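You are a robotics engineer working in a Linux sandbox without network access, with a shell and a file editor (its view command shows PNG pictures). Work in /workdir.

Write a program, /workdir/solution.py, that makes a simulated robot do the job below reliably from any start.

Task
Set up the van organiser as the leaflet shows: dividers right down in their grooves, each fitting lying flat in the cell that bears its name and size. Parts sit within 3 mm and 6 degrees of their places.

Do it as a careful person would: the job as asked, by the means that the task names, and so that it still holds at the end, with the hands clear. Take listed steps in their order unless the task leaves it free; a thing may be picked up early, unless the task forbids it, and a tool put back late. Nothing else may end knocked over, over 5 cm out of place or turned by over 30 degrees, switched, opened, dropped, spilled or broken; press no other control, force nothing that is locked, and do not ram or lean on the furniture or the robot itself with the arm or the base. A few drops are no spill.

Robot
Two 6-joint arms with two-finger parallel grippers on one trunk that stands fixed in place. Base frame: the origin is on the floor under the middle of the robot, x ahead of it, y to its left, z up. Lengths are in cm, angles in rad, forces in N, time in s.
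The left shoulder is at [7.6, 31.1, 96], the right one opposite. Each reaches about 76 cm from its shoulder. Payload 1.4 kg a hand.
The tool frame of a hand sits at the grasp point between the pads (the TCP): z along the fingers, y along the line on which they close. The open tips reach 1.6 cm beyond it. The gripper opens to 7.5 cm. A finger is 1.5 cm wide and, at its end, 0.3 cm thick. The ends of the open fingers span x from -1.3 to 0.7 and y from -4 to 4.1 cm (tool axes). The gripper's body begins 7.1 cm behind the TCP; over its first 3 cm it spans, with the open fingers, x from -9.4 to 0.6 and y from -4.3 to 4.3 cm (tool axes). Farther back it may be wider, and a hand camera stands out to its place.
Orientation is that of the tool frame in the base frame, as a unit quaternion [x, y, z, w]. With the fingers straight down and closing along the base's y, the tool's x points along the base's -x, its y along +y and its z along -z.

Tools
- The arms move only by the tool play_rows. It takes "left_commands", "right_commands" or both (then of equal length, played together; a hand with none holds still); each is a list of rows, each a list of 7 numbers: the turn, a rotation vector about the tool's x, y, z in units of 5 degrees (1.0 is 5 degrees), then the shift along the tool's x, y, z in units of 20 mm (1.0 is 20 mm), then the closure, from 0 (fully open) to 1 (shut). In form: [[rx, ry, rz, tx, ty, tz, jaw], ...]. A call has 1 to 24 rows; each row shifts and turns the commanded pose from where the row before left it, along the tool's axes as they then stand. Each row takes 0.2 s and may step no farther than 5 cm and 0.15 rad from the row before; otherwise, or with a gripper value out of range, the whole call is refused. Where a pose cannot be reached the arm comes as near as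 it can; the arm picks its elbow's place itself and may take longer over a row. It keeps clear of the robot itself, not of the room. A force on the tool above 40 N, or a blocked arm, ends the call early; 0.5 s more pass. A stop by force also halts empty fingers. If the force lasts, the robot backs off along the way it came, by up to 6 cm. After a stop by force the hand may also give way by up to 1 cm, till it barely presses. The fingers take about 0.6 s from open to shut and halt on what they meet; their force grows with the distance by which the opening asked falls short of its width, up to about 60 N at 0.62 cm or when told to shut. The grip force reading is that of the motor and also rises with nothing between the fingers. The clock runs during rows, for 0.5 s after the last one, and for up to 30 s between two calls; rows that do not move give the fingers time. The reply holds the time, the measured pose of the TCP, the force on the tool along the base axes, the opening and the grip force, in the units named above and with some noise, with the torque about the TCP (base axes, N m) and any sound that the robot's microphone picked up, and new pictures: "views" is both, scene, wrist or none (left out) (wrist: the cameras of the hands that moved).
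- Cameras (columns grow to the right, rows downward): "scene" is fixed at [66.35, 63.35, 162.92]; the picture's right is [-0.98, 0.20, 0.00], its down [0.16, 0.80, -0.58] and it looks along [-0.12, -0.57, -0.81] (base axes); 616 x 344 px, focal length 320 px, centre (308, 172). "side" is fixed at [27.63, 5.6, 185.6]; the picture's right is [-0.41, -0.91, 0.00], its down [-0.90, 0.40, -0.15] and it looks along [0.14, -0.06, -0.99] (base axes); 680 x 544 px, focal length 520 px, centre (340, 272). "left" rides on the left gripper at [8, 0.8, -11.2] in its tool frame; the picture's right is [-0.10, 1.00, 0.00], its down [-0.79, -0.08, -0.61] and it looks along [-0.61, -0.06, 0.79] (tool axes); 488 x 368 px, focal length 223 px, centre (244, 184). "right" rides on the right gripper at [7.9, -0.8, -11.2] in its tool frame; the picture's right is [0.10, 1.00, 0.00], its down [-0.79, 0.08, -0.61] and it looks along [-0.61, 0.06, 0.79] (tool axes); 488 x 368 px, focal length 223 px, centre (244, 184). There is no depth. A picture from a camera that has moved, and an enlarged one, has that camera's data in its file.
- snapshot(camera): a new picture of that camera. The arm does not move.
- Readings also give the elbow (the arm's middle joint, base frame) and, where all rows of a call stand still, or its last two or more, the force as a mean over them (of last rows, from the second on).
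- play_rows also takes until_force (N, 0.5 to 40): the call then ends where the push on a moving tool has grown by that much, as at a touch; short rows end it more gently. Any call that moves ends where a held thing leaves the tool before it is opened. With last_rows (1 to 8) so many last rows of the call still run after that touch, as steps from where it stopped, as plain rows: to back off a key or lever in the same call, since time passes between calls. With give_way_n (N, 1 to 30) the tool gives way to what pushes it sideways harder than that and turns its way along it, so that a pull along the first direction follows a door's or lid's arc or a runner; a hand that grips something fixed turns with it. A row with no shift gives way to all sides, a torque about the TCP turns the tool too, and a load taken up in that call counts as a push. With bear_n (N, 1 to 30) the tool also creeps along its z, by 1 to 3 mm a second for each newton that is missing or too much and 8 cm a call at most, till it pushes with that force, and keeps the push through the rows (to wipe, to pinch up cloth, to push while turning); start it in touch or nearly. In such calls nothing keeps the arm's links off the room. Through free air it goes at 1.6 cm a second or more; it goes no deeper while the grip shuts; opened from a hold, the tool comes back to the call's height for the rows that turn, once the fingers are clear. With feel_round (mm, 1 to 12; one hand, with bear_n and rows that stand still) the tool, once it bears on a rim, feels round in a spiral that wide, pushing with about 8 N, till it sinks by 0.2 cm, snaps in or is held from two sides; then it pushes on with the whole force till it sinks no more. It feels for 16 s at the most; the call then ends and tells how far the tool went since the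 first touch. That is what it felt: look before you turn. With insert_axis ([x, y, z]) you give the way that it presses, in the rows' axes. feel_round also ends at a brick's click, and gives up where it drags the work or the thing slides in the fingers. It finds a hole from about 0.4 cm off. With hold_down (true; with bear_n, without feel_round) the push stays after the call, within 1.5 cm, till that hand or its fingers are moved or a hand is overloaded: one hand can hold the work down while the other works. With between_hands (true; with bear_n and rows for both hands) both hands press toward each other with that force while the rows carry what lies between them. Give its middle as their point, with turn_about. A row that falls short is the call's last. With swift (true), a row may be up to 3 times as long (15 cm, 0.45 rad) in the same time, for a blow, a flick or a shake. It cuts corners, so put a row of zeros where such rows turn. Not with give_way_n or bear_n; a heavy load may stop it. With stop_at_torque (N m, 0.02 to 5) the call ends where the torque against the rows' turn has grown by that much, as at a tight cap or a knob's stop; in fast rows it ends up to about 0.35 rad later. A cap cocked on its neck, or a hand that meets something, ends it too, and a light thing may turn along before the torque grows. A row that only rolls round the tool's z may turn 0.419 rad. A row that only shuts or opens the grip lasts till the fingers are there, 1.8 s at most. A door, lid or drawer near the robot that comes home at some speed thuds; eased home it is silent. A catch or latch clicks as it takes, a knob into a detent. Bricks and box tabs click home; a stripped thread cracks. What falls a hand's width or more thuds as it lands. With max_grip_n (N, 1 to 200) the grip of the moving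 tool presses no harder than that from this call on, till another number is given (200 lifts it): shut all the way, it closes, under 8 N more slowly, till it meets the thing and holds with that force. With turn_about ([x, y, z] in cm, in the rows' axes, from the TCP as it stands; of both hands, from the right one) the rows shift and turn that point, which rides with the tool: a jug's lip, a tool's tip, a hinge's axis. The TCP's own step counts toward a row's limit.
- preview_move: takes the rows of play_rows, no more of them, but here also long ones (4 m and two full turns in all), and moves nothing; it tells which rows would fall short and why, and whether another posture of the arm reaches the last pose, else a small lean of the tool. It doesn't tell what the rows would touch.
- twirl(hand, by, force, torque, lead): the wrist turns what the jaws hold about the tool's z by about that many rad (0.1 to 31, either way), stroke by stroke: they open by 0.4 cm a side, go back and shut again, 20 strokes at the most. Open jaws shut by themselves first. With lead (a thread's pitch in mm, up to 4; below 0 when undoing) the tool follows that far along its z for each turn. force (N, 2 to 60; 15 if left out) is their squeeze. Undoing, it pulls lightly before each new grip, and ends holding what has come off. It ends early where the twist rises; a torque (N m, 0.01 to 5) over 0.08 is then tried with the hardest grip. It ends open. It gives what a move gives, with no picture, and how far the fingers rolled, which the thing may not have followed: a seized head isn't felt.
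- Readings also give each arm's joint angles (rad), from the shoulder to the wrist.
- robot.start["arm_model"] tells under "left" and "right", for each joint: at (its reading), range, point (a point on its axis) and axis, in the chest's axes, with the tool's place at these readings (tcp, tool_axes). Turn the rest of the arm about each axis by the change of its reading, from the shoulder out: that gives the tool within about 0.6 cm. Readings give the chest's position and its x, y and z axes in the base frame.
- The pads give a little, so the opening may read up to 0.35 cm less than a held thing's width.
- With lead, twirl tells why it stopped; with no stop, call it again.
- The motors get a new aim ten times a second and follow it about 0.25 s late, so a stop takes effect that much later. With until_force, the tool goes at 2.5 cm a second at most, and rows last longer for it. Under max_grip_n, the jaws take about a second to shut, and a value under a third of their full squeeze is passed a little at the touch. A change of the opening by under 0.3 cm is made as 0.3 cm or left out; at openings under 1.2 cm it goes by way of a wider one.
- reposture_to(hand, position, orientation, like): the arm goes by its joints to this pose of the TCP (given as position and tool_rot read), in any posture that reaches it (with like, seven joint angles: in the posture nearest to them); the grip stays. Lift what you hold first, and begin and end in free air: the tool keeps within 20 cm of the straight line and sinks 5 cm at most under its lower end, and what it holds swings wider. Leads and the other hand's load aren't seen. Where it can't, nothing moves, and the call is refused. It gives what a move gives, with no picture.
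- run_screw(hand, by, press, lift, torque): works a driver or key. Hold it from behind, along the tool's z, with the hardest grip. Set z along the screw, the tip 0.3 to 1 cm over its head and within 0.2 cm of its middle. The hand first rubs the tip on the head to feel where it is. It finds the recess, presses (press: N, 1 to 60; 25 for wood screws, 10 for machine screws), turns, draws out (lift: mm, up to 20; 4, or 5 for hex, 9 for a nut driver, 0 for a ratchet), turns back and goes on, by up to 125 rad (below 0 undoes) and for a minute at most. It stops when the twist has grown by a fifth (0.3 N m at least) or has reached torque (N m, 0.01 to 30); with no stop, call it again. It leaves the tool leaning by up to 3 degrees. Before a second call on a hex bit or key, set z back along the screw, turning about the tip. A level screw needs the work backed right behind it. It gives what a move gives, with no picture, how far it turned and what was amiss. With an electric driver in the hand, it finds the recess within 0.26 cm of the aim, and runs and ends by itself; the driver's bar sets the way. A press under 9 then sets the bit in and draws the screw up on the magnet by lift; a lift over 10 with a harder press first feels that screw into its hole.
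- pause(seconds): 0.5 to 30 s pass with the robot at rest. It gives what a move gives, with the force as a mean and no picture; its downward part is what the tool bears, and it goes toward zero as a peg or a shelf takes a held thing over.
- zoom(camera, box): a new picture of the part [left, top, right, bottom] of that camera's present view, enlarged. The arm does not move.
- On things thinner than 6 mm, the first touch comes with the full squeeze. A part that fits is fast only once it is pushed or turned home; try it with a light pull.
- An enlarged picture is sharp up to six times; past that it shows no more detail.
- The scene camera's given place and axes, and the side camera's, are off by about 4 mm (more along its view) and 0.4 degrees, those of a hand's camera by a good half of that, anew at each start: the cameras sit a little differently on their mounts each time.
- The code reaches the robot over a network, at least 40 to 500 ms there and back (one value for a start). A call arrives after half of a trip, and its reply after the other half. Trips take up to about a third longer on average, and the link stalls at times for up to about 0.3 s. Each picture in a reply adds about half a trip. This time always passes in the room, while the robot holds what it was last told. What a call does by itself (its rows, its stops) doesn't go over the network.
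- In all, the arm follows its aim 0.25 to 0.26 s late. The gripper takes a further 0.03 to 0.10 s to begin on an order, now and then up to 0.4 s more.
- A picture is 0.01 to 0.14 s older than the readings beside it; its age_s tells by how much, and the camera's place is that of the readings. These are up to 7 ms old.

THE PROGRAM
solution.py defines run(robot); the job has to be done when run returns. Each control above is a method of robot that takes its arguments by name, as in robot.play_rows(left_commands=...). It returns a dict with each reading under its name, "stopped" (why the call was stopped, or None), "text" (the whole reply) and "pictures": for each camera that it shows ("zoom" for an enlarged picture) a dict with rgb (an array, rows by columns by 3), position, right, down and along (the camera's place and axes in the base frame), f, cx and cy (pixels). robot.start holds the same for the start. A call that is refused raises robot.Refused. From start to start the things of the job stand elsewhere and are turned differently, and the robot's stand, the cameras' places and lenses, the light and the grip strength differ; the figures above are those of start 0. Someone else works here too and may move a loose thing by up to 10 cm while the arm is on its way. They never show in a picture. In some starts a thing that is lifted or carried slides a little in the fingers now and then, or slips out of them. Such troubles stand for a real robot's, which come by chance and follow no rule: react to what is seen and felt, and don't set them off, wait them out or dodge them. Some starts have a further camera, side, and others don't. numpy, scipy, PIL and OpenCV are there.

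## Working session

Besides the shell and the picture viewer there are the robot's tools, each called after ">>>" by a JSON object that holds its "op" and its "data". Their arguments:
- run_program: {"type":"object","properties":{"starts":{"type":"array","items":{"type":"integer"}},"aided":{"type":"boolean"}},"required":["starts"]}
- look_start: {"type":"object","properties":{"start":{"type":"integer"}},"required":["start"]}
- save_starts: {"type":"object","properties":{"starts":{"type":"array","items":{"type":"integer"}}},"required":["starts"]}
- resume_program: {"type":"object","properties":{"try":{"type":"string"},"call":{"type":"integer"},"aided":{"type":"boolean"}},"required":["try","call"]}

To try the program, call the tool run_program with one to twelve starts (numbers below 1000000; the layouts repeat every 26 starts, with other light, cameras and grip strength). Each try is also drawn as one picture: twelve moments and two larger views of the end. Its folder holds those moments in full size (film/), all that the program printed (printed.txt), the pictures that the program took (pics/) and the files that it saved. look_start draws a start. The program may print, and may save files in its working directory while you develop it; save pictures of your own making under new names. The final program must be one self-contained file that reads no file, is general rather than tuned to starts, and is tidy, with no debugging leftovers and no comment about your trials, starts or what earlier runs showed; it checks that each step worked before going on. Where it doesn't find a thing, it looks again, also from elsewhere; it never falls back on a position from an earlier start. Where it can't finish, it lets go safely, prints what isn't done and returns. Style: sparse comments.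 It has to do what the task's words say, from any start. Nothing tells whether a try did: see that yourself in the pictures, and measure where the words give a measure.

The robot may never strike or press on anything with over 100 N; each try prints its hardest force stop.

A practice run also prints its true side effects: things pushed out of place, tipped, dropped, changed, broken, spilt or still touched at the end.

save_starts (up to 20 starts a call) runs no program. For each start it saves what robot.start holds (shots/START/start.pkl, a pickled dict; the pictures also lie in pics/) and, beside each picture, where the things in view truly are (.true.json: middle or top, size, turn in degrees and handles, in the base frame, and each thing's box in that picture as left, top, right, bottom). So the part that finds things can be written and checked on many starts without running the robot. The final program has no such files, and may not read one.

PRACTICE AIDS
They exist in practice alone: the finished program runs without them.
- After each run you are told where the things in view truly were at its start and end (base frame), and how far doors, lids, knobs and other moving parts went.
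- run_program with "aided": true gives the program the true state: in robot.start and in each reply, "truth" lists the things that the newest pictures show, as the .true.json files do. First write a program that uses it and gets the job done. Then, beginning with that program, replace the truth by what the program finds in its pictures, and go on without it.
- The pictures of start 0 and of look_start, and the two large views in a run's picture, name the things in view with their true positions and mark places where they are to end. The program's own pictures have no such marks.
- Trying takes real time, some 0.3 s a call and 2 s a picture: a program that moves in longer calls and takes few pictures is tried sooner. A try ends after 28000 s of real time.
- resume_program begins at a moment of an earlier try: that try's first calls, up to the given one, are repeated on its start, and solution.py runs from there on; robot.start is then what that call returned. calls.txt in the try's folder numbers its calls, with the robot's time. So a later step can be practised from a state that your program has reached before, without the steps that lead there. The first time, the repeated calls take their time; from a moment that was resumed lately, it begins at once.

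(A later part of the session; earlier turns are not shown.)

>>> {"op": "run_program", "data": {"starts": [153,157,163,39,135,183,184,188,192,196,200,201], "aided": true}}

```text
start 153: the program ran to its end; ended at 2373 s after 1234 calls; force stops 1, the hardest at 40 N; side effects: none; picture: runs/040_start153/film.png
truly, at the start (base frame, cm): large cross middle [40.3, -40.3, 74.5], turned -76.0 degrees; yellow divider middle [47.8, 27.0, 75.0], turned -90.0 degrees; large tee middle [53.4, -54.2, 74.5], turned -68.0 degrees; yellow divider middle [47.8, 23.6, 75.0], turned -90.0 degrees; large elbow middle [70.8, 21.0, 74.5], turned 111.0 degrees; yellow divider middle [47.8, 20.2, 75.0], turned -90.0 degrees; large coupling middle [45.1, -55.0, 74.5], turned 145.0 degrees; small coupling middle [62.4, 15.3, 74.2], turned -152.0 degrees; yellow divider middle [47.8, 16.8, 75.0], turned -90.0 degrees; small elbow middle [74.3, -43.7, 73.0], turned 155.0 degrees; yellow divider middle [47.8, 13.4, 75.0], turned -90.0 degrees; small tee middle [64.2, -41.1, 74.2], turned 90.0 degrees; yellow divider middle [47.8, 10.0, 75.0], turned -90.0 degrees; small cross middle [55.3, -38.5, 74.2], turned -85.0 degrees; van organiser middle [56.3, -13.0, 75.2], turned -90.0 degrees; organiser kit board middle [55.3, -13.0, 73.2], turned -90.0 degrees
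truly, at the end (base frame, cm): large cross middle [61.2, -0.7, 74.9], turned -1.0 degrees; yellow divider middle [51.0, -0.6, 75.4], turned -90.0 degrees; large tee middle [61.1, -10.9, 74.9], turned -90.0 degrees; yellow divider middle [51.1, -9.5, 75.4], turned -90.0 degrees; large elbow middle [61.1, -20.1, 74.9], turned -90.0 degrees; yellow divider middle [51.1, -18.5, 75.4], turned -90.0 degrees; large coupling middle [61.2, -27.7, 74.9], turned 180.0 degrees; small coupling middle [51.1, 2.5, 74.6], turned 180.0 degrees; yellow divider middle [61.2, -6.4, 75.4], turned -90.0 degrees; small elbow middle [51.2, -5.1, 74.6], turned -90.0 degrees; yellow divider middle [61.2, -15.5, 75.4], turned -90.0 degrees; small tee middle [51.1, -14.1, 74.6], turned -90.0 degrees; yellow divider middle [61.2, -24.5, 75.4], turned -90.0 degrees; small cross middle [51.1, -24.5, 74.6], turned -90.0 degrees
All dividers and fittings are in place.

start 157: the program ran to its end; ended at 2742 s after 1238 calls; force stops 0; side effects: none; picture: runs/040_start157/film.png
truly, at the start (base frame, cm): large cross middle [39.9, -28.0, 74.5], turned 166.0 degrees; yellow divider middle [47.8, 37.0, 75.0], turned -90.0 degrees; large tee middle [52.2, -47.8, 73.8], turned -141.0 degrees; yellow divider middle [47.8, 33.6, 75.0], turned -90.0 degrees; large elbow middle [72.8, 27.5, 73.9], turned -173.0 degrees; yellow divider middle [47.8, 30.2, 75.0], turned -90.0 degrees; large coupling middle [38.1, -20.0, 74.1], turned -174.0 degrees; small coupling middle [62.0, 20.6, 74.2], turned 126.0 degrees; yellow divider middle [47.8, 26.8, 75.0], turned -90.0 degrees; small elbow middle [69.6, -29.7, 74.2], turned 169.0 degrees; yellow divider middle [47.8, 23.4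, 75.0], turned -90.0 degrees; small tee middle [64.1, -38.0, 74.2], turned -170.0 degrees; yellow divider middle [47.8, 20.0, 75.0], turned -90.0 degrees; small cross middle [54.2, -30.5, 74.2], turned -171.0 degrees; blue thermometer middle [64.8, 47.4, 74.3], turned -90.0 degrees
truly, at the end (base frame, cm): large cross middle [60.8, 9.0, 74.9], turned 179.0 degrees; yellow divider middle [50.6, 9.0, 75.4], turned -90.0 degrees; large tee middle [61.0, -1.5, 74.9], turned -89.0 degrees; yellow divider middle [50.6, 0.0, 75.4], turned -90.0 degrees; large elbow middle [60.7, -10.5, 74.9], turned -89.0 degrees; yellow divider middle [50.7, -9.0, 75.4], turned -90.0 degrees; large coupling middle [60.8, -18.0, 74.9], turned 180.0 degrees; small coupling middle [50.7, 12.1, 74.6], turned -180.0 degrees; yellow divider middle [60.8, 3.0, 75.4], turned -90.0 degrees; small elbow middle [50.8, 4.4, 74.6], turned -90.0 degrees; yellow divider middle [60.8, -6.0, 75.4], turned -90.0 degrees; small tee middle [50.8, -4.6, 74.6], turned -90.0 degrees; yellow divider middle [60.8, -15.0, 75.4], turned -90.0 degrees; small cross middle [50.6, -14.9, 74.6], turned -90.0 degrees
All dividers and fittings are in place.

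start 163: the program ran to its end; ended at 2221 s after 1146 calls; force stops 0; side effects: none; picture: runs/040_start163/film.png
truly, at the start (base frame, cm): large cross middle [38.9, -29.6, 74.2], turned 36.0 degrees; yellow divider middle [47.8, 42.0, 75.0], turned -90.0 degrees; large tee middle [40.2, -17.2, 74.5], turned 135.0 degrees; yellow divider middle [47.8, 38.6, 75.0], turned -90.0 degrees; large elbow middle [62.1, 33.8, 74.5], turned 122.0 degrees; yellow divider middle [47.8, 35.2, 75.0], turned -90.0 degrees; large coupling middle [40.8, -40.2, 74.5], turned -25.0 degrees; small coupling middle [74.8, 34.4, 73.0], turned 157.0 degrees; yellow divider middle [47.8, 31.8, 75.0], turned -90.0 degrees; small elbow middle [69.2, -23.5, 74.2], turned -103.0 degrees; yellow divider middle [47.8, 28.4, 75.0], turned -90.0 degrees; small tee middle [62.3, -32.8, 74.2], turned -11.0 degrees; yellow divider middle [47.8, 25.0, 75.0], turned -90.0 degrees; small cross middle [55.3, -23.5, 74.2], turned -85.0 degrees; blue thermometer middle [64.8, 52.4, 74.3], turned -90.0 degrees; red thermometer middle [64.8, 59.6, 74.3], turned -90.0 degrees
truly, at the end (base frame, cm): large cross middle [60.8, 14.1, 74.9], turned 1.0 degrees; yellow divider middle [50.7, 13.9, 75.4], turned -89.0 degrees; large tee middle [61.1, 3.6, 74.9], turned -88.0 degrees; yellow divider middle [50.8, 4.9, 75.4], turned -89.0 degrees; large elbow middle [61.4, -5.3, 74.9], turned -88.0 degrees; yellow divider middle [51.2, -4.1, 75.4], turned -89.0 degrees; large coupling middle [61.4, -12.8, 74.9], turned 1.0 degrees; small coupling middle [50.6, 16.8, 74.6], turned -178.0 degrees; yellow divider middle [60.9, 8.1, 75.4], turned -89.0 degrees; small elbow middle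 [50.8, 9.5, 74.6], turned -87.0 degrees; yellow divider middle [61.1, -0.8, 75.4], turned -89.0 degrees; small tee middle [51.1, 0.3, 74.6], turned -89.0 degrees; yellow divider middle [61.3, -9.8, 75.4], turned -89.0 degrees; small cross middle [51.4, -10.2, 74.6], turned -89.0 degrees
All dividers and fittings are in place.

start 39: the program ran to its end; ended at 2124 s after 1090 calls; force stops 0; side effects: none; picture: runs/040_start39/film.png
truly, at the start (base frame, cm): large cross middle [44.8, -23.5, 74.5], turned -83.0 degrees; yellow divider middle [47.8, 42.0, 75.0], turned -90.0 degrees; large tee middle [56.7, -37.5, 74.5], turned -39.0 degrees; yellow divider middle [47.8, 38.6, 75.0], turned -90.0 degrees; large elbow middle [66.6, 28.4, 74.5], turned 66.0 degrees; yellow divider middle [47.8, 35.2, 75.0], turned -90.0 degrees; large coupling middle [43.8, -31.1, 74.5], turned 6.0 degrees; small coupling middle [62.0, 34.3, 74.2], turned -180.0 degrees; yellow divider middle [47.8, 31.8, 75.0], turned -90.0 degrees; small elbow middle [74.4, -34.5, 73.0], turned -120.0 degrees; yellow divider middle [47.8, 28.4, 75.0], turned -90.0 degrees; small tee middle [65.8, -34.5, 74.2], turned -82.0 degrees; yellow divider middle [47.8, 25.0, 75.0], turned -90.0 degrees; small cross middle [55.3, -23.5, 74.2], turned -85.0 degrees; van organiser middle [56.3, 2.0, 75.2], turned -90.0 degrees; organiser kit board middle [55.3, 2.0, 73.2], turned -90.0 degrees
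truly, at the end (base frame, cm): large cross middle [61.0, 13.9, 74.9], turned 1.0 degrees; yellow divider middle [51.0, 13.8, 75.4], turned -90.0 degrees; large tee middle [61.2, 3.4, 74.9], turned -89.0 degrees; yellow divider middle [51.2, 4.8, 75.4], turned -90.0 degrees; large elbow middle [61.3, -5.7, 74.9], turned -89.0 degrees; yellow divider middle [51.2, -4.2, 75.4], turned -90.0 degrees; large coupling middle [61.3, -13.1, 74.9], turned 0.0 degrees; small coupling middle [51.0, 16.8, 74.6], turned -180.0 degrees; yellow divider middle [61.2, 7.9, 75.4], turned -89.0 degrees; small elbow middle [76.6, -33.2, 73.0], turned -91.0 degrees; yellow divider middle [61.3, -1.1, 75.4], turned -89.0 degrees; small tee middle [51.2, 0.3, 74.6], turned -90.0 degrees; yellow divider middle [61.4, -10.1, 75.4], turned -90.0 degrees; small cross middle [51.2, -10.2, 74.6], turned -90.0 degrees
Stopped: it is taking too long.
Not in place: elbow 15

start 135: the program ran to its end; ended at 1769 s after 1040 calls; force stops 0; side effects: none; picture: runs/040_start135/film.png
truly, at the start (base frame, cm): large cross middle [44.8, -23.5, 74.5], turned -83.0 degrees; yellow divider middle [47.8, 42.0, 75.0], turned -90.0 degrees; large tee middle [38.7, -11.8, 74.4], turned -134.0 degrees; yellow divider middle [47.8, 38.6, 75.0], turned -90.0 degrees; large elbow middle [61.0, 36.6, 74.5], turned 152.0 degrees; yellow divider middle [47.8, 35.2, 75.0], turned -90.0 degrees; large coupling middle [39.0, -34.6, 74.2], turned 1.0 degrees; small coupling middle [70.2, 36.6, 74.2], turned -46.0 degrees; yellow divider middle [47.8, 31.8, 75.0], turned -90.0 degrees; small elbow middle [73.9, -24.1, 73.0], turned -179.0 degrees; yellow divider middle [47.8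, 28.4, 75.0], turned -90.0 degrees; small tee middle [70.3, -30.8, 74.2], turned -6.0 degrees; yellow divider middle [47.8, 25.0, 75.0], turned -90.0 degrees; small cross middle [55.3, -23.5, 74.2], turned -85.0 degrees; van organiser middle [56.3, 2.0, 75.2], turned -90.0 degrees; organiser kit board middle [55.3, 2.0, 73.2], turned -90.0 degrees
truly, at the end (base frame, cm): large cross middle [61.1, 14.1, 74.9], turned -91.0 degrees; yellow divider middle [50.8, 14.0, 75.4], turned -90.0 degrees; large tee middle [60.9, 3.5, 74.9], turned -90.0 degrees; yellow divider middle [51.0, 5.0, 75.4], turned -90.0 degrees; large elbow middle [61.0, -5.5, 74.9], turned -90.0 degrees; yellow divider middle [51.0, -4.1, 75.4], turned -90.0 degrees; large coupling middle [61.3, -13.0, 74.9], turned 0.0 degrees; small coupling middle [50.9, 17.1, 74.6], turned -179.0 degrees; yellow divider middle [61.0, 8.0, 75.4], turned -90.0 degrees; small elbow middle [51.0, 9.5, 74.6], turned -90.0 degrees; yellow divider middle [61.1, -1.0, 75.4], turned -90.0 degrees; small tee middle [51.0, 0.4, 74.6], turned -90.0 degrees; yellow divider middle [61.0, -10.0, 75.4], turned -90.0 degrees; small cross middle [51.0, -9.9, 74.6], turned -1.0 degrees
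All dividers and fittings are in place.

start 183: the program ran to its end; ended at 2017 s after 1204 calls; force stops 0; side effects: none; picture: runs/040_start183/film.png
truly, at the start (base frame, cm): large cross middle [39.9, -28.0, 74.5], turned 166.0 degrees; yellow divider middle [47.8, 37.0, 75.0], turned -90.0 degrees; large tee middle [52.2, -47.8, 73.8], turned -141.0 degrees; yellow divider middle [47.8, 33.6, 75.0], turned -90.0 degrees; large elbow middle [72.8, 27.5, 73.9], turned -173.0 degrees; yellow divider middle [47.8, 30.2, 75.0], turned -90.0 degrees; large coupling middle [38.1, -20.0, 74.1], turned -174.0 degrees; small coupling middle [62.0, 20.6, 74.2], turned 126.0 degrees; yellow divider middle [47.8, 26.8, 75.0], turned -90.0 degrees; small elbow middle [69.6, -29.7, 74.2], turned 169.0 degrees; yellow divider middle [47.8, 23.4, 75.0], turned -90.0 degrees; small tee middle [64.1, -38.0, 74.2], turned -170.0 degrees; yellow divider middle [47.8, 20.0, 75.0], turned -90.0 degrees; small cross middle [54.2, -30.5, 74.2], turned -171.0 degrees; van organiser middle [56.3, -3.0, 75.2], turned -90.0 degrees; organiser kit board middle [55.3, -3.0, 73.2], turned -90.0 degrees
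truly, at the end (base frame, cm): large cross middle [60.9, 9.0, 74.9], turned -180.0 degrees; yellow divider middle [50.7, 8.9, 75.4], turned -90.0 degrees; large tee middle [60.9, -1.6, 74.9], turned -89.0 degrees; yellow divider middle [50.8, -0.1, 75.4], turned -90.0 degrees; large elbow middle [60.8, -10.6, 74.9], turned -90.0 degrees; yellow divider middle [50.8, -9.1, 75.4], turned -90.0 degrees; large coupling middle [60.9, -18.2, 74.9], turned 180.0 degrees; small coupling middle [50.8, 11.9, 74.6], turned -180.0 degrees; yellow divider middle [60.8, 2.9, 75.4], turned -90.0 degrees; small elbow middle [50.8, 4.4, 74.6], turned -90.0 degrees; yellow divider middle [60.8, -6.1, 75.4], turned -90.0 degrees; small tee middle [50.8, -4.5, 74.6], turned -91.0 degrees; yellow divider middle [60.8, -15.1, 75.4], turned -90.0 degrees; small cross middle [50.7, -15.0, 74.6], turned -180.0 degrees
All dividers and fittings are in place.

start 184: the program ran to its end; ended at 2115 s after 1109 calls; force stops 0; side effects: none; picture: runs/040_start184/film.png
truly, at the start (base frame, cm): large cross middle [40.3, -29.3, 74.5], turned -8.0 degrees; yellow divider middle [47.8, 37.0, 75.0], turned -90.0 degrees; large tee middle [38.5, -44.9, 74.0], turned 102.0 degrees; yellow divider middle [47.8, 33.6, 75.0], turned -90.0 degrees; large elbow middle [67.4, 25.1, 74.5], turned 52.0 degrees; yellow divider middle [47.8, 30.2, 75.0], turned -90.0 degrees; large coupling middle [48.4, -46.3, 74.2], turned 82.0 degrees; small coupling middle [73.8, 35.3, 73.0], turned 91.0 degrees; yellow divider middle [47.8, 26.8, 75.0], turned -90.0 degrees; small elbow middle [72.5, -35.8, 73.6], turned 172.0 degrees; yellow divider middle [47.8, 23.4, 75.0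], turned -90.0 degrees; small tee middle [64.7, -25.5, 74.2], turned 1.0 degrees; yellow divider middle [47.8, 20.0, 75.0], turned -90.0 degrees; small cross middle [55.3, -28.5, 74.2], turned -85.0 degrees; van organiser middle [56.3, -3.0, 75.2], turned -90.0 degrees; organiser kit board middle [55.3, -3.0, 73.2], turned -90.0 degrees
truly, at the end (base frame, cm): large cross middle [61.1, 8.9, 74.9], turned 90.0 degrees; yellow divider middle [51.0, 9.0, 75.4], turned -90.0 degrees; large tee middle [61.2, -1.4, 74.9], turned -90.0 degrees; yellow divider middle [51.1, -0.1, 75.4], turned -90.0 degrees; large elbow middle [61.3, -10.5, 74.9], turned -90.0 degrees; yellow divider middle [51.1, -9.1, 75.4], turned -90.0 degrees; large coupling middle [61.2, -18.0, 74.9], turned -180.0 degrees; small coupling middle [51.2, 12.0, 74.6], turned 0.0 degrees; yellow divider middle [61.1, 2.9, 75.4], turned -90.0 degrees; small elbow middle [51.1, 4.4, 74.6], turned -90.0 degrees; yellow divider middle [61.2, -6.1, 75.4], turned -90.0 degrees; small tee middle [51.1, -4.6, 74.6], turned -90.0 degrees; yellow divider middle [61.1, -15.0, 75.4], turned -90.0 degrees; small cross middle [50.9, -15.1, 74.6], turned -90.0 degrees
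All dividers and fittings are in place.

start 188: the program ran to its end; ended at 1465 s after 793 calls; force stops 0; side effects: none; picture: runs/040_start188/film.png
truly, at the start (base frame, cm): large cross middle [30.1, -19.1, 74.5], turned -117.0 degrees; yellow divider middle [37.8, 47.0, 75.0], turned -90.0 degrees; large tee middle [44.1, -34.6, 74.5], turned -173.0 degrees; yellow divider middle [37.8, 43.6, 75.0], turned -90.0 degrees; large elbow middle [58.1, 42.4, 74.5], turned 105.0 degrees; yellow divider middle [37.8, 40.2, 75.0], turned -90.0 degrees; large coupling middle [35.2, -33.7, 74.5], turned -149.0 degrees; small coupling middle [64.5, 33.5, 73.0], turned -82.0 degrees; yellow divider middle [37.8, 36.8, 75.0], turned -90.0 degrees; small elbow middle [58.6, -16.9, 74.2], turned -72.0 degrees; yellow divider middle [37.8, 33.4, 75.0], turned -90.0 degrees; small tee middle [58.6, -30.2, 74.2], turned 158.0 degrees; yellow divider middle [37.8, 30.0, 75.0], turned -90.0 degrees; small cross middle [45.9, -17.8, 74.2], turned -94.0 degrees; van organiser middle [46.3, 7.0, 75.2], turned -90.0 degrees; organiser kit board middle [45.3, 7.0, 73.2], turned -90.0 degrees
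truly, at the end (base frame, cm): large cross middle [51.2, 19.0, 74.9], turned -90.0 degrees; yellow divider middle [41.1, 18.9, 75.4], turned -90.0 degrees; large tee middle [51.3, 8.5, 74.9], turned -89.0 degrees; yellow divider middle [41.0, 9.9, 75.4], turned -90.0 degrees; large elbow middle [51.1, -0.7, 74.9], turned -90.0 degrees; yellow divider middle [41.1, 1.0, 75.4], turned -90.0 degrees; large coupling middle [51.1, -8.0, 74.9], turned 180.0 degrees; small coupling middle [41.1, 22.0, 74.6], turned 180.0 degrees; yellow divider middle [51.3, 12.9, 75.4], turned -90.0 degrees; small elbow middle [41.2, 14.3, 74.6], turned -89.0 degrees; yellow divider middle [51.1, 4.0, 75.4], turned -90.0 degrees; small tee middle [41.1, 5.3, 74.6], turned -91.0 degrees; yellow divider middle [51.2, -5.1, 75.4], turned -90.0 degrees; small cross middle [41.0, -5.1, 74.6], turned -91.0 degrees; blue thermometer middle [54.8, 57.4, 74.3], turned -90.0 degrees; red thermometer middle [54.8, 64.6, 74.3], turned -90.0 degrees
All dividers and fittings are in place.

start 192: the program ran to its end; ended at 1629 s after 871 calls; force stops 0; side effects: none; picture: runs/040_start192/film.png
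truly, at the start (base frame, cm): large cross middle [29.8, -33.7, 74.5], turned 19.0 degrees; yellow divider middle [37.8, 37.0, 75.0], turned -90.0 degrees; large tee middle [47.3, -37.9, 74.5], turned 176.0 degrees; yellow divider middle [37.8, 33.6, 75.0], turned -90.0 degrees; large elbow middle [60.6, 28.6, 74.5], turned -62.0 degrees; yellow divider middle [37.8, 30.2, 75.0], turned -90.0 degrees; large coupling middle [33.9, -44.0, 74.5], turned -19.0 degrees; small coupling middle [53.8, 33.5, 74.2], turned -90.0 degrees; yellow divider middle [37.8, 26.8, 75.0], turned -90.0 degrees; small elbow middle [56.2, -25.4, 74.2], turned 82.0 degrees; yellow divider middle [37.8, 23.4, 75.0], turned -90.0 degrees; small tee middle [57.0, -35.6, 74.2], turned -126.0 degrees; yellow divider middle [37.8, 20.0, 75.0], turned -90.0 degrees; small cross middle [45.3, -28.5, 74.2], turned -85.0 degrees; blue thermometer middle [54.8, 47.4, 74.3], turned -90.0 degrees; red thermometer middle [54.8, 54.6, 74.3], turned -90.0 degrees
truly, at the end (base frame, cm): large cross middle [51.0, 9.0, 74.9], turned 180.0 degrees; yellow divider middle [41.0, 9.0, 75.4], turned -90.0 degrees; large tee middle [51.1, -1.6, 74.9], turned -91.0 degrees; yellow divider middle [41.1, 0.0, 75.4], turned -90.0 degrees; large elbow middle [51.1, -10.6, 74.9], turned -90.0 degrees; yellow divider middle [41.1, -9.0, 75.4], turned -90.0 degrees; large coupling middle [51.2, -18.1, 74.9], turned 0.0 degrees; small coupling middle [41.1, 12.0, 74.6], turned 180.0 degrees; yellow divider middle [51.1, 3.0, 75.4], turned -90.0 degrees; small elbow middle [41.1, 4.4, 74.6], turned -89.0 degrees; yellow divider middle [51.2, -6.0, 75.4], turned -90.0 degrees; small tee middle [40.9, -4.5, 74.6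], turned -89.0 degrees; yellow divider middle [51.1, -15.0, 75.4], turned -90.0 degrees; small cross middle [41.1, -15.0, 74.6], turned -90.0 degrees; blue thermometer middle [54.8, 47.4, 74.3], turned -90.0 degrees; red thermometer middle [54.8, 54.6, 74.3], turned -90.0 degrees
All dividers and fittings are in place.

start 196: the program ran to its end; ended at 1832 s after 1010 calls; force stops 0; side effects: none; picture: runs/040_start196/film.png
truly, at the start (base frame, cm): large cross middle [33.4, -11.4, 74.1], turned -174.0 degrees; yellow divider middle [42.8, 47.0, 75.0], turned -90.0 degrees; large tee middle [49.4, -33.4, 74.5], turned 8.0 degrees; yellow divider middle [42.8, 43.6, 75.0], turned -90.0 degrees; large elbow middle [62.8, 40.5, 74.5], turned -172.0 degrees; yellow divider middle [42.8, 40.2, 75.0], turned -90.0 degrees; large coupling middle [38.4, -35.0, 74.5], turned -106.0 degrees; small coupling middle [65.1, 22.6, 74.2], turned 86.0 degrees; yellow divider middle [42.8, 36.8, 75.0], turned -90.0 degrees; small elbow middle [64.6, -19.1, 74.2], turned 19.0 degrees; yellow divider middle [42.8, 33.4, 75.0], turned -90.0 degrees; small tee middle [64.2, -27.3, 74.2], turned -157.0 degrees; yellow divider middle [42.8, 30.0, 75.0], turned -90.0 degrees; small cross middle [53.2, -20.6, 74.2], turned -156.0 degrees; van organiser middle [51.3, 7.0, 75.2], turned -90.0 degrees; organiser kit board middle [50.3, 7.0, 73.2], turned -90.0 degrees
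truly, at the end (base frame, cm): large cross middle [56.1, 18.9, 74.9], turned -90.0 degrees; yellow divider middle [46.1, 19.0, 75.4], turned -90.0 degrees; large tee middle [56.2, 8.4, 74.9], turned -90.0 degrees; yellow divider middle [46.1, 10.0, 75.4], turned -90.0 degrees; large elbow middle [56.1, -0.5, 74.9], turned -90.0 degrees; yellow divider middle [46.1, 1.0, 75.4], turned -90.0 degrees; large coupling middle [56.3, -8.1, 74.9], turned 180.0 degrees; small coupling middle [46.2, 21.9, 74.6], turned 180.0 degrees; yellow divider middle [56.3, 12.9, 75.4], turned -90.0 degrees; small elbow middle [46.1, 14.4, 74.6], turned -93.0 degrees; yellow divider middle [56.3, 3.9, 75.4], turned -90.0 degrees; small tee middle [46.3, 5.6, 74.6], turned -91.0 degrees; yellow divider middle [56.1, -5.0, 75.4], turned -90.0 degrees; small cross middle [46.1, -4.9, 74.6], turned -91.0 degrees
All dividers and fittings are in place.

start 200: the program ran to its end; ended at 1834 s after 877 calls; force stops 0; side effects: none; picture: runs/040_start200/film.png
truly, at the start (base frame, cm): large cross middle [28.7, -32.6, 74.1], turned -39.0 degrees; yellow divider middle [37.8, 32.0, 75.0], turned -90.0 degrees; large tee middle [46.3, -51.8, 74.2], turned 59.0 degrees; yellow divider middle [37.8, 28.6, 75.0], turned -90.0 degrees; large elbow middle [55.8, 21.1, 74.5], turned 87.0 degrees; yellow divider middle [37.8, 25.2, 75.0], turned -90.0 degrees; large coupling middle [29.7, -47.5, 74.5], turned 140.0 degrees; small coupling middle [50.1, 26.2, 74.2], turned -34.0 degrees; yellow divider middle [37.8, 21.8, 75.0], turned -90.0 degrees; small elbow middle [61.5, -36.6, 74.2], turned -14.0 degrees; yellow divider middle [37.8, 18.4, 75.0], turned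 -90.0 degrees; small tee middle [59.0, -45.5, 74.2], turned 147.0 degrees; yellow divider middle [37.8, 15.0, 75.0], turned -90.0 degrees; small cross middle [45.3, -40.0, 74.2], turned 171.0 degrees; blue thermometer middle [54.8, 42.4, 74.3], turned -90.0 degrees; red thermometer middle [54.8, 49.6, 74.3], turned -90.0 degrees
truly, at the end (base frame, cm): large cross middle [51.1, 3.9, 74.9], turned 91.0 degrees; yellow divider middle [41.0, 3.9, 75.4], turned -90.0 degrees; large tee middle [51.1, -6.6, 74.9], turned -89.0 degrees; yellow divider middle [41.0, -5.1, 75.4], turned -90.0 degrees; large elbow middle [51.2, -15.8, 74.9], turned -88.0 degrees; yellow divider middle [41.0, -14.1, 75.4], turned -90.0 degrees; large coupling middle [51.2, -23.1, 74.9], turned -180.0 degrees; small coupling middle [40.9, 7.0, 74.6], turned 0.0 degrees; yellow divider middle [51.2, -2.1, 75.4], turned -90.0 degrees; small elbow middle [41.1, -0.7, 74.6], turned -90.0 degrees; yellow divider middle [51.1, -11.1, 75.4], turned -90.0 degrees; small tee middle [41.1, -9.7, 74.6], turned -90.0 degrees; yellow divider middle [51.2, -20.1, 75.4], turned -90.0 degrees; small cross middle [41.1, -20.1, 74.6], turned 0.0 degrees; red thermometer middle [54.8, 49.6, 74.3], turned -90.0 degrees; blue thermometer middle [54.8, 42.4, 74.3], turned -90.0 degrees
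All dividers and fittings are in place.

start 201: the program ran to its end; ended at 1830 s after 902 calls; force stops 0; side effects: none; picture: runs/040_start201/film.png
truly, at the start (base frame, cm): large cross middle [39.8, -23.5, 74.5], turned -83.0 degrees; yellow divider middle [42.8, 42.0, 75.0], turned -90.0 degrees; large tee middle [47.9, -43.9, 73.3], turned 173.0 degrees; yellow divider middle [42.8, 38.6, 75.0], turned -90.0 degrees; large elbow middle [62.1, 31.7, 74.5], turned 95.0 degrees; yellow divider middle [42.8, 35.2, 75.0], turned -90.0 degrees; large coupling middle [35.5, -9.3, 74.5], turned -50.0 degrees; small coupling middle [68.9, 38.2, 73.0], turned -62.0 degrees; yellow divider middle [42.8, 31.8, 75.0], turned -90.0 degrees; small elbow middle [59.2, -21.1, 74.2], turned 71.0 degrees; yellow divider middle [42.8, 28.4, 75.0], turned -90.0 degrees; small tee middle [60.5, -31.1, 74.2], turned 140.0 degrees; yellow divider middle [42.8, 25.0, 75.0], turned -90.0 degrees; small cross middle [50.3, -23.5, 74.2], turned -85.0 degrees; van organiser middle [51.3, 2.0, 75.2], turned -90.0 degrees; organiser kit board middle [50.3, 2.0, 73.2], turned -90.0 degrees
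truly, at the end (base frame, cm): large cross middle [56.3, 13.7, 74.9], turned -90.0 degrees; yellow divider middle [46.2, 13.7, 75.4], turned -90.0 degrees; large tee middle [56.3, 3.2, 74.9], turned -90.0 degrees; yellow divider middle [46.2, 4.7, 75.4], turned -90.0 degrees; large elbow middle [56.3, -5.8, 74.9], turned -89.0 degrees; yellow divider middle [46.2, -4.3, 75.4], turned -90.0 degrees; large coupling middle [56.3, -13.3, 74.9], turned 1.0 degrees; small coupling middle [46.2, 16.8, 74.6], turned -180.0 degrees; yellow divider middle [56.3, 7.7, 75.4], turned -90.0 degrees; small elbow middle [46.2, 9.3, 74.6], turned -90.0 degrees; yellow divider middle [56.3, -1.3, 75.4], turned -90.0 degrees; small tee middle [46.2, 0.1, 74.6], turned -90.0 degrees; yellow divider middle [56.2, -10.3, 75.4], turned -90.0 degrees; small cross middle [46.2, -10.2, 74.6], turned -90.0 degrees; blue thermometer middle [59.8, 52.4, 74.3], turned -90.0 degrees
All dividers and fittings are in place.
```

```bash
cd /workdir; for r in runs/040_*; do echo "== $r"; grep -n "TROUBLE\|MOVED\|LOST\|FIND\|MISSING\|REFUS\|SHOVED\|TIGHT\|CRASH\|^MET\|^LAG\|^STOP" $r/log.txt | cut -c1-170; done
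```

```text
== runs/040_start135
328:LAG right [-0.47 -3.68  1.2  -0.28 -0.94 -0.74] [0.45 1.08 0.88 0.56 1.78 0.5 ]
350:LAG right [-0.19 -3.59  0.86  0.18  0.06 -0.26] [0.32 1.06 0.96 0.71 1.68 0.4 ]
351:LAG right [-0.28 -3.77  1.15  0.28  0.65 -0.68] [0.31 1.04 0.88 0.81 1.68 0.4 ]
== runs/040_start153
65:LAG left [ 0.22 -3.8   2.15  0.1  -0.54  0.61] [0.44 1.36 0.44 0.58 0.87 1.66]
409:MOVED small elbow [ 18.  -30.7  -0.2] -> [ 21.9 -26.1  -0.2] 0 155.0
411:TROUBLE elbow 15 the elbow 15 has gone
443:TROUBLE elbow 15 the elbow 15 lies differently
453:TROUBLE elbow 15 the elbow 15 lies differently
465:LAG right [ 0.98  3.23 -4.05  2.26  1.25  1.05] [-0.14  1.5   0.55  0.09  1.57  0.36]
466:MET right [-1.15  0.18 -3.02 -0.01  0.06 -0.01] [-0.14  1.48  0.5   0.1   1.55  0.37] [ 0.53  2.94 -1.55  1.77 -0.85  1.  ] [-18.5, 2.6, 5.1]
467:TROUBLE elbow 15 the hand met something
468:STOP right stopped in row 2 (right hand): the force on the tool passed its limit at 40 N (the readings are from after the stop); the commanded pose is now the measure
469:LAG right [ 0.14 -3.53  2.36 -0.15  0.09  0.08] [-0.14  1.34  0.48  0.26  1.55  0.37]
481:TROUBLE elbow 15 the elbow 15 lies differently
491:MET right [ 0.91 -0.16  2.05  0.   -0.04 -0.  ] [-0.14  1.41  0.68  0.1   1.57  0.32] [ 0.4   0.24  0.19  0.32 -0.74 -0.85] [6.2, -1.5, -0.7]
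492:TROUBLE elbow 15 the hand met something
502:TROUBLE elbow 15 the elbow 15 lies differently
514:LAG right [-0.23  3.53 -0.63  2.42  1.77  0.57] [-0.13  1.49  0.51  0.07  1.39 -0.42]
515:MET right [-1.25 -0.35 -2.61 -0.    0.06 -0.01] [-0.13  1.49  0.51  0.07  1.39 -0.42] [-0.23  3.53 -0.63  2.42  1.77  0.57] [-16.3, 2.1, 7.1]
516:TROUBLE elbow 15 the hand met something
== runs/040_start157
319:LAG left [ 0.19 -0.4   4.16 -3.    0.96  0.23] [1.19 1.3  0.7  0.44 2.2  0.82]
324:LAG left [-0.15 -4.84  1.54  0.21 -0.92 -0.26] [1.19 1.31 0.63 0.57 2.18 0.82]
325:LAG left [-0.26 -3.59  1.86  1.01 -0.73 -0.69] [1.18 1.16 0.7  0.65 2.16 0.82]
356:LAG left [-0.22 -3.89  0.16  0.67 -1.41 -0.17] [0.37 1.08 0.99 0.46 1.74 0.37]
395:LAG left [ 0.32 -3.67  1.88 -1.68 -1.3  -0.63] [ 1.01  0.83  1.76 -0.78  1.77  0.06]
492:MOVED small tee [  7.8 -35.    1. ] -> [  3.9 -30.8   1. ] 0 -168.0
494:TROUBLE tee 15 the tee 15 has gone
549:TROUBLE placing elbow 15 the elbow 15 has slid in the fingers
573:TROUBLE placing coupling 15 the coupling 15 has slid in the fingers
== runs/040_start163
255:LAG left [-0.8   3.55 -3.91  2.32 -1.04 -0.98] [ 1.21  1.3   0.85  0.19  1.98 -0.  ]
258:LAG left [-0.15 -1.17 -3.55  1.82 -0.73 -0.71] [ 1.19  1.17  0.84  0.33  1.96 -0.  ]
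263:TROUBLE placing cross 22 the cross 22 has slid in the fingers
273:LAG left [ 0.46 -0.67 -4.02  2.49  1.05  0.79] [ 0.2   1.08  0.74  1.1   1.24 -1.31]
282:LAG left [ 0.26  3.51 -1.69 -0.09 -0.78 -0.38] [0.94 1.05 1.06 0.63 1.6  0.16]
285:LAG left [-0.06  3.51 -1.99 -0.06 -0.86 -0.46] [0.94 1.09 1.08 0.57 1.6  0.16]
288:LAG left [ 0.08 -1.01 -3.53  2.06  0.08 -0.39] [0.94 1.   1.   0.71 1.62 0.16]
303:LAG left [ 0.34  3.31 -3.72  1.89  1.2   0.58] [0.49 1.09 0.9  0.51 1.83 0.46]
308:LAG left [-0.33  3.61 -4.37 -0.07  0.91 -0.72] [0.49 1.18 0.96 0.37 1.84 0.45]
310:LAG left [-0.02 -1.23 -3.52  2.15  0.53 -0.67] [0.49 1.13 0.97 0.39 1.86 0.44]
311:LAG left [ 0.23 -0.91 -3.87  2.4   1.17 -0.68] [0.49 1.05 0.91 0.52 1.87 0.44]
324:LAG left [-0.18 -0.96 -3.94  2.74 -0.4   0.51] [-0.01  0.99  1.07  0.64  1.8   0.52]
325:LAG left [-0.22 -0.97 -3.66  2.34 -0.7   0.85] [-0.01  0.95  1.01  0.73  1.8   0.52]
331:LAG left [ 0.45 -0.81 -3.62  2.23  0.83  0.72] [ 0.5   0.95  1.22  0.7   1.14 -0.99]
332:LAG left [ 0.67 -0.54 -3.82  2.44  1.24  0.63] [ 0.5   0.87  1.13  0.85  1.14 -0.99]
458:TROUBLE placing elbow 15 the elbow 15 has slid in the fingers
474:LAG left [-0.16  3.09 -3.53 -0.13 -0.73 -0.48] [-0.1   1.33  0.85  0.09  1.32 -0.5 ]
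485:TROUBLE placing coupling 15 the coupling 15 has slid in the fingers
== runs/040_start183
139:TROUBLE placing divider the divider is not in its groove
214:TROUBLE placing divider the divider is not in its groove
289:TROUBLE placing divider the divider is not in its groove
366:TROUBLE elbow 22 the elbow 22 has gone
426:MOVED large coupling [ -6.7 -34.8   1.3] -> [  1.3 -36.2   1.3] 101 146.0
428:TROUBLE coupling 22 the coupling 22 has gone
== runs/040_start184
327:STOP right None "clock: 1243.4\nleft_position: [22.47, 47.84, 100.5]\nleft_tool_rot: [0.0, 1.0, 0.007, 0.003]\nleft_wrist_force: [1.7, 1.2, 0.5]\nleft_mean force: [1.
409:STOP right stopped in row 8 (right hand): the held thing left the tool; the commanded pose is now the measured one "clock: 1553.1\nleft_position: [22.57, 47.72, 100.3
410:TROUBLE tee 15 the arm was stopped
412:MOVED small tee [  8.4 -22.5   1. ] -> [  7.9 -22.1   1. ] 0 6.0
== runs/040_start188
355:TROUBLE placing elbow 15 the elbow 15 has slid in the fingers
== runs/040_start192
180:TROUBLE placing divider the divider is not in its groove
== runs/040_start196
65:TROUBLE placing divider the divider is not in its groove
256:MOVED large tee [ -1.9 -40.4   1.3] -> [  4.3 -37.    1.3] 0 9.0
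258:TROUBLE tee 22 the tee 22 has gone
454:TROUBLE coupling 15 the coupling 15 has gone
464:LAG left [-0.52 -3.9   1.61 -0.25  0.96 -0.5 ] [ 0.13  1.16  0.79  0.67  1.62 -0.01]
465:LAG left [-0.6  -3.92  1.55 -0.26  1.2   0.28] [ 0.13  1.16  0.7   0.78  1.62 -0.01]
== runs/040_start200
95:TROUBLE placing divider the divider is not in its groove
256:MOVED large tee [  0.  -43.8   1. ] -> [  6.  -50.7   0.1] 0 50.0
258:TROUBLE tee 22 the tee 22 has gone
== runs/040_start201
38:MOVED large elbow [10.8 29.7  1.3] -> [ 4.  32.6  1.3] 0 93.0
247:LAG right [-0.06  2.96 -3.96 -0.54 -0.67 -0.6 ] [0.65 1.17 0.74 0.69 1.97 0.54]
391:TROUBLE placing elbow 15 the elbow 15 has slid in the fingers
== runs/040_start39
300:LAG left [ 0.64  0.2   3.76 -2.95  1.05  0.48] [0.47 1.16 0.79 0.55 1.82 0.43]
306:LAG left [-0.41 -3.58  1.34  0.13 -0.97 -0.81] [0.47 1.13 0.79 0.59 1.82 0.39]
405:TROUBLE elbow 15 the elbow 15 was missed
407:MOVED small elbow [ 18.1 -36.5  -0.2] -> [ 20.3 -35.2  -0.2] 0 -91.0
409:TROUBLE elbow 15 the hands cannot get at the elbow 15
412:TROUBLE elbow 15 the hands cannot get at the elbow 15
415:TROUBLE elbow 15 the hands cannot get at the elbow 15
418:TROUBLE elbow 15 the hands cannot get at the elbow 15
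421:TROUBLE elbow 15 the hands cannot get at the elbow 15
424:TROUBLE elbow 15 the hands cannot get at the elbow 15
427:TROUBLE elbow 15 the hands cannot get at the elbow 15
503:TROUBLE elbow 15 the hands cannot get at the elbow 15
506:TROUBLE elbow 15 the hands cannot get at the elbow 15
509:TROUBLE elbow 15 the hands cannot get at the elbow 15
512:TROUBLE elbow 15 the hands cannot get at the elbow 15
515:TROUBLE elbow 15 the hands cannot get at the elbow 15
518:TROUBLE elbow 15 the hands cannot get at the elbow 15
521:TROUBLE elbow 15 the hands cannot get at the elbow 15
524:TROUBLE elbow 15 the hands cannot get at the elbow 15
582:TROUBLE elbow 15 the hands cannot get at the elbow 15
583:CRASH Traceback (most recent call last):
```

```bash
cd /workdir && grep -n "elbow 15" runs/040_start39/log.txt | head -3; awk '/DONE tee 15/{p=1} p' runs/040_start39/log.txt | grep -v "look " | head -70 | cut -c1-190
```

```text
397:    117 inspect elbow 15 0.90 d [ 2.4 -0.1 -0.  -0.1  0.  -3.4] ERR [ 2.  -2.  -0.4] yaw -0.0 tilt 0/0
398:PUT elbow 15 right 16.0 from [ 17.8 -34.8  -0.2] to [-15.2  -3.    1. ] w 1.93 skew -0.84 gc 7.6 z [ 0.76  0.19 -0.62] 1493.8
400:    118 home elbow 15 0.67 d [ 1.4  2.1 -0.   0.8 -0.4 -0.5] ERR [ 4.2 -1.  -0.5] yaw -0.5 tilt 1/0
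DONE tee 15 1 1486.8
    117 inspect elbow 15 0.90 d [ 2.4 -0.1 -0.  -0.1  0.  -3.4] ERR [ 2.  -2.  -0.4] yaw -0.0 tilt 0/0
PUT elbow 15 right 16.0 from [ 17.8 -34.8  -0.2] to [-15.2  -3.    1. ] w 1.93 skew -0.84 gc 7.6 z [ 0.76  0.19 -0.62] 1493.8
    118 home elbow 15 0.67 d [ 1.4  2.1 -0.   0.8 -0.4 -0.5] ERR [ 4.2 -1.  -0.5] yaw -0.5 tilt 1/0
    119 home elbow 15 0.62 d [-3.  -2.1 -0.4  0.4  0.4  0.4] ERR [ 0.7 -1.2 -1.1] yaw -0.1 tilt 1/0
    at [ 0.6 -0.3 -0.9  0.  -1.6 -0.1] True [-0.13  1.38  0.8   0.11  1.27 -0.16]
    shut 0.0 1.93 [ 0.3 -1.1 -0.9  0.4 -1.7  0. ]
TROUBLE elbow 15 the elbow 15 was missed
MOVED small elbow [ 18.1 -36.5  -0.2] -> [ 20.3 -35.2  -0.2] 0 -91.0
    120 inspect elbow 15 0.84 d [ 7.8 14.   0.2 -1.2  0.2 28.5] ERR [ 0.7 -1.3 -0.3] yaw -0.4 tilt 0/0
TROUBLE elbow 15 the hands cannot get at the elbow 15
    121 inspect elbow 15 0.81 d [ 1.1  0.3 -0.  -0.   0.   0. ] ERR [ 1.8 -1.1 -0.3] yaw -0.4 tilt 0/0
TROUBLE elbow 15 the hands cannot get at the elbow 15
    122 inspect elbow 15 0.92 d [-0.3 -0.8 -0.  -0.  -0.  -0.1] ERR [ 1.5 -1.9 -0.3] yaw -0.6 tilt 0/0
TROUBLE elbow 15 the hands cannot get at the elbow 15
    123 inspect elbow 15 0.91 d [ 1.5  0.6  0.   0.  -0.   0.1] ERR [ 3.  -1.4 -0.3] yaw -0.5 tilt 0/0
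TROUBLE elbow 15 the hands cannot get at the elbow 15
    124 inspect elbow 15 0.80 d [-1.8  0.8 -0.  -0.   0.   0.2] ERR [ 1.3 -0.5 -0.4] yaw -0.4 tilt 0/0
TROUBLE elbow 15 the hands cannot get at the elbow 15
    125 inspect elbow 15 0.81 d [-0.3 -0.8  0.  -0.  -0.  -0.2] ERR [ 0.9 -1.3 -0.4] yaw -0.6 tilt 0/0
TROUBLE elbow 15 the hands cannot get at the elbow 15
    126 inspect elbow 15 0.89 d [ 0.6 -0.4 -0.  -0.  -0.   0.1] ERR [ 1.6 -1.7 -0.4] yaw -0.5 tilt 0/0
TROUBLE elbow 15 the hands cannot get at the elbow 15
    127 inspect elbow 15 0.86 d [-0.2  0.5 -0.  -0.   0.  -0.1] ERR [ 1.4 -1.2 -0.4] yaw -0.6 tilt 0/0
DONE elbow 15 8 1605.2
    128 inspect coupling 15 0.88 d [ 1.2 -0.5  0.   0.  -0.   0. ] ERR [ 0.8  0.3 -0.3] yaw 0.1 tilt 0/0
PUT coupling 15 left 2.4 from [ 5.8 32.3  1. ] to [-5.2 14.8  1.4] w 1.93 skew 0.0 gc 1.4 z [ 0.54 -0.02 -0.84] 1619.8
    129 home coupling 15 0.58 d [ 0.7  0.3  0.   0.  -0.8  0.4] ERR [ 1.5  0.7 -0.3] yaw 0.5 tilt 1/0
    130 home coupling 15 0.64 d [-0.1 -0.4 -0.2  0.  -0.2 -0.3] ERR [ 1.4  0.3 -0.5] yaw 0.2 tilt 1/0
    at [ 0.   0.7  0.4 -0.2 -0.1 -0.1] True [-0.1   0.98  1.36  0.27  1.5  -0.07]
    shut 1.79 1.93 [ 0.2  0.1  0.5  0.  -0.1 -0.1]
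    131 grip coupling 15 0.78 d [ 0.8 -0.1  0.2 -0.  -0.  -0.1] ERR [ 1.9  0.5 -0.9] yaw 0.4 tilt 0/1 tray [0.8 1.1] 0.5/0
    132 grip coupling 15 0.85 d [-1.  -0.   0.5 -0.   0.7 -0.1] ERR [ 0.7  1.4 -0. ] yaw 0.3 tilt 1/2 tray [0.7 1.5] 0.4/0
    133 grip coupling 15 0.85 d [-1.  -0.   0.5 -0.   0.7 -0.1] ERR [ 0.7  1.4 -0. ] yaw -0.7 tilt 1/2 tray [0.7 1.5] 0.4/0
    134 grip coupling 15 0.68 d [-0.2  0.1 -0.2  0.  -0.9  0.1] ERR [ 0.1 -0.2 -0.8] yaw -0.4 tilt 1/1 tray [0.7 1.5] 0.4/0
    down [-0.6 -0.1  1.1  0.4  0.1 -0.1] [-6.5, 1.0, 2.8]
    135 inspect coupling 15 0.88 d [-0.2  0.  -0.   0.   0.  -0.4] ERR [ 0.3  0.6 -0.4] yaw 0.1 tilt 0/2 tray [0.5 1.1] 0.6/0
DONE coupling 15 1 1689.6
ROUND
    136 inspect divider 1.05 d [ 0.  -0.  -0.4  0.  -0.1  0. ] ERR [-0.3  0.3 -0.4] yaw 0.5 tilt 0/0 tray [0.2 0.9] 0.5/0
    137 inspect divider 1.05 d [ 0.  -0.  -0.4  0.  -0.1  0. ] ERR [-0.3  0.3 -0.4] yaw 0.5 tilt 0/0 tray [0.2 0.9] 0.5/0
DONE divider 0 1717.0
    138 inspect divider 1.08 d [ 0.1 -0.4 -0.3  0.2  0.3 -0. ] ERR [-0.1 -0.4 -0.3] yaw -0.6 tilt 0/0 tray [0.1 0.6] 0.5/0
    139 inspect divider 1.08 d [ 0.1 -0.4 -0.3  0.2  0.3 -0. ] ERR [-0.1 -0.4 -0.3] yaw -0.6 tilt 0/0 tray [0.1 0.6] 0.5/0
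DONE divider 0 1736.3
    140 inspect divider 1.03 d [ 0.1  0.3  0.1 -0.2 -0.1  0.1] ERR [-0.6  0.6  0.1] yaw -0.4 tilt 0/0 tray [-0.6  0.9] 0.5/0
    141 inspect divider 1.03 d [ 0.1  0.3  0.1 -0.2 -0.1  0.1] ERR [-0.6  0.6  0.1] yaw -0.4 tilt 0/0 tray [-0.6  0.9] 0.5/0
DONE divider 0 1754.2
    142 inspect divider 0.97 d [ 0.3  0.5  0.4 -0.2 -0.2  0.2] ERR [-0.2  0.7  0.4] yaw 0.6 tilt 0/0 tray [-0.5  0.6] 0.5/0
    143 inspect divider 0.97 d [ 0.3  0.5  0.4 -0.2 -0.2  0.2] ERR [-0.2  0.7  0.4] yaw 0.6 tilt 0/0 tray [-0.5  0.6] 0.5/0
DONE divider 0 1772.3
    144 inspect divider 1.00 d [ 0.5 -0.1  0.2  0.1 -0.3  0.3] ERR [-0.9 -0.1  0.2] yaw 0.8 tilt 0/0 tray [-0.6  0.5] 0.6/0
    145 inspect divider 1.00 d [ 0.5 -0.1  0.2  0.1 -0.3  0.3] ERR [-0.9 -0.1  0.2] yaw 0.8 tilt 0/0 tray [-0.6  0.5] 0.6/0
DONE divider 0 1785.0
    146 inspect divider 1.05 d [-0.1  0.  -0.2 -0.   0.   0.1] ERR [-0.1  0.  -0.2] yaw 0.6 tilt 0/0 tray [-0.6  0.4] 0.4/0
    147 inspect divider 1.05 d [-0.1  0.  -0.2 -0.   0.   0.1] ERR [-0.1  0.  -0.2] yaw 0.6 tilt 0/0 tray [-0.6  0.4] 0.4/0
DONE divider 0 1802.7
    148 inspect cross 22 0.83 d [ 0.2  0.1  0.  -0.   0.   0. ] ERR [-0.1 -0.6 -0. ] yaw -0.3 tilt 0/0 tray [-0.1  0.3] 0.4/0
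DONE cross 22 0 1806.9
    149 inspect tee 22 0.86 d [ 0.1  0.2  0.  -0.  -0.   0.1] ERR [-0.1  0.7 -0. ] yaw -0.3 tilt 0/0 tray [-0.4  0.5] 0.4/0
DONE tee 22 0 1821.6
    150 inspect elbow 22 0.88 d [ 0.1  0.3  0.   0.  -0.   0.2] ERR [-0.4  0.7 -0. ] yaw -0.0 tilt 0/0 tray [-0.2  0.3] 0.4/0
DONE elbow 22 0 1825.7
    151 inspect coupling 22 0.96 d [ 0.2 -0.6 -0.  -0.  -0.   0.2] ERR [ 0.5 -0.8 -0. ] yaw 0.5 tilt 0/0 tray [0.1 0.5] 0.5/0
DONE coupling 22 0 1842.4
    152 inspect cross 15 0.87 d [-0.1 -0.1 -0.  -0.   0.  -0. ] ERR [ 0.4 -0.4 -0.4] yaw 0.4 tilt 0/0 tray [-0.3  0. ] 0.5/0
DONE cross 15 0 1847.2
    153 inspect tee 15 0.81 d [ 0.2 -0.2  0.   0.   0.   0.1] ERR [-0.6 -0.4 -0.4] yaw 0.4 tilt 0/0 tray [-0.3  0.3] 0.4/0
DONE tee 15 0 1851.3
    154 inspect elbow 15 0.80 d [ 0.1 -0.   0.   0.  -0.   0.2] ERR [ 1.6 -1.2 -0.4] yaw -0.4 tilt 0/0
```

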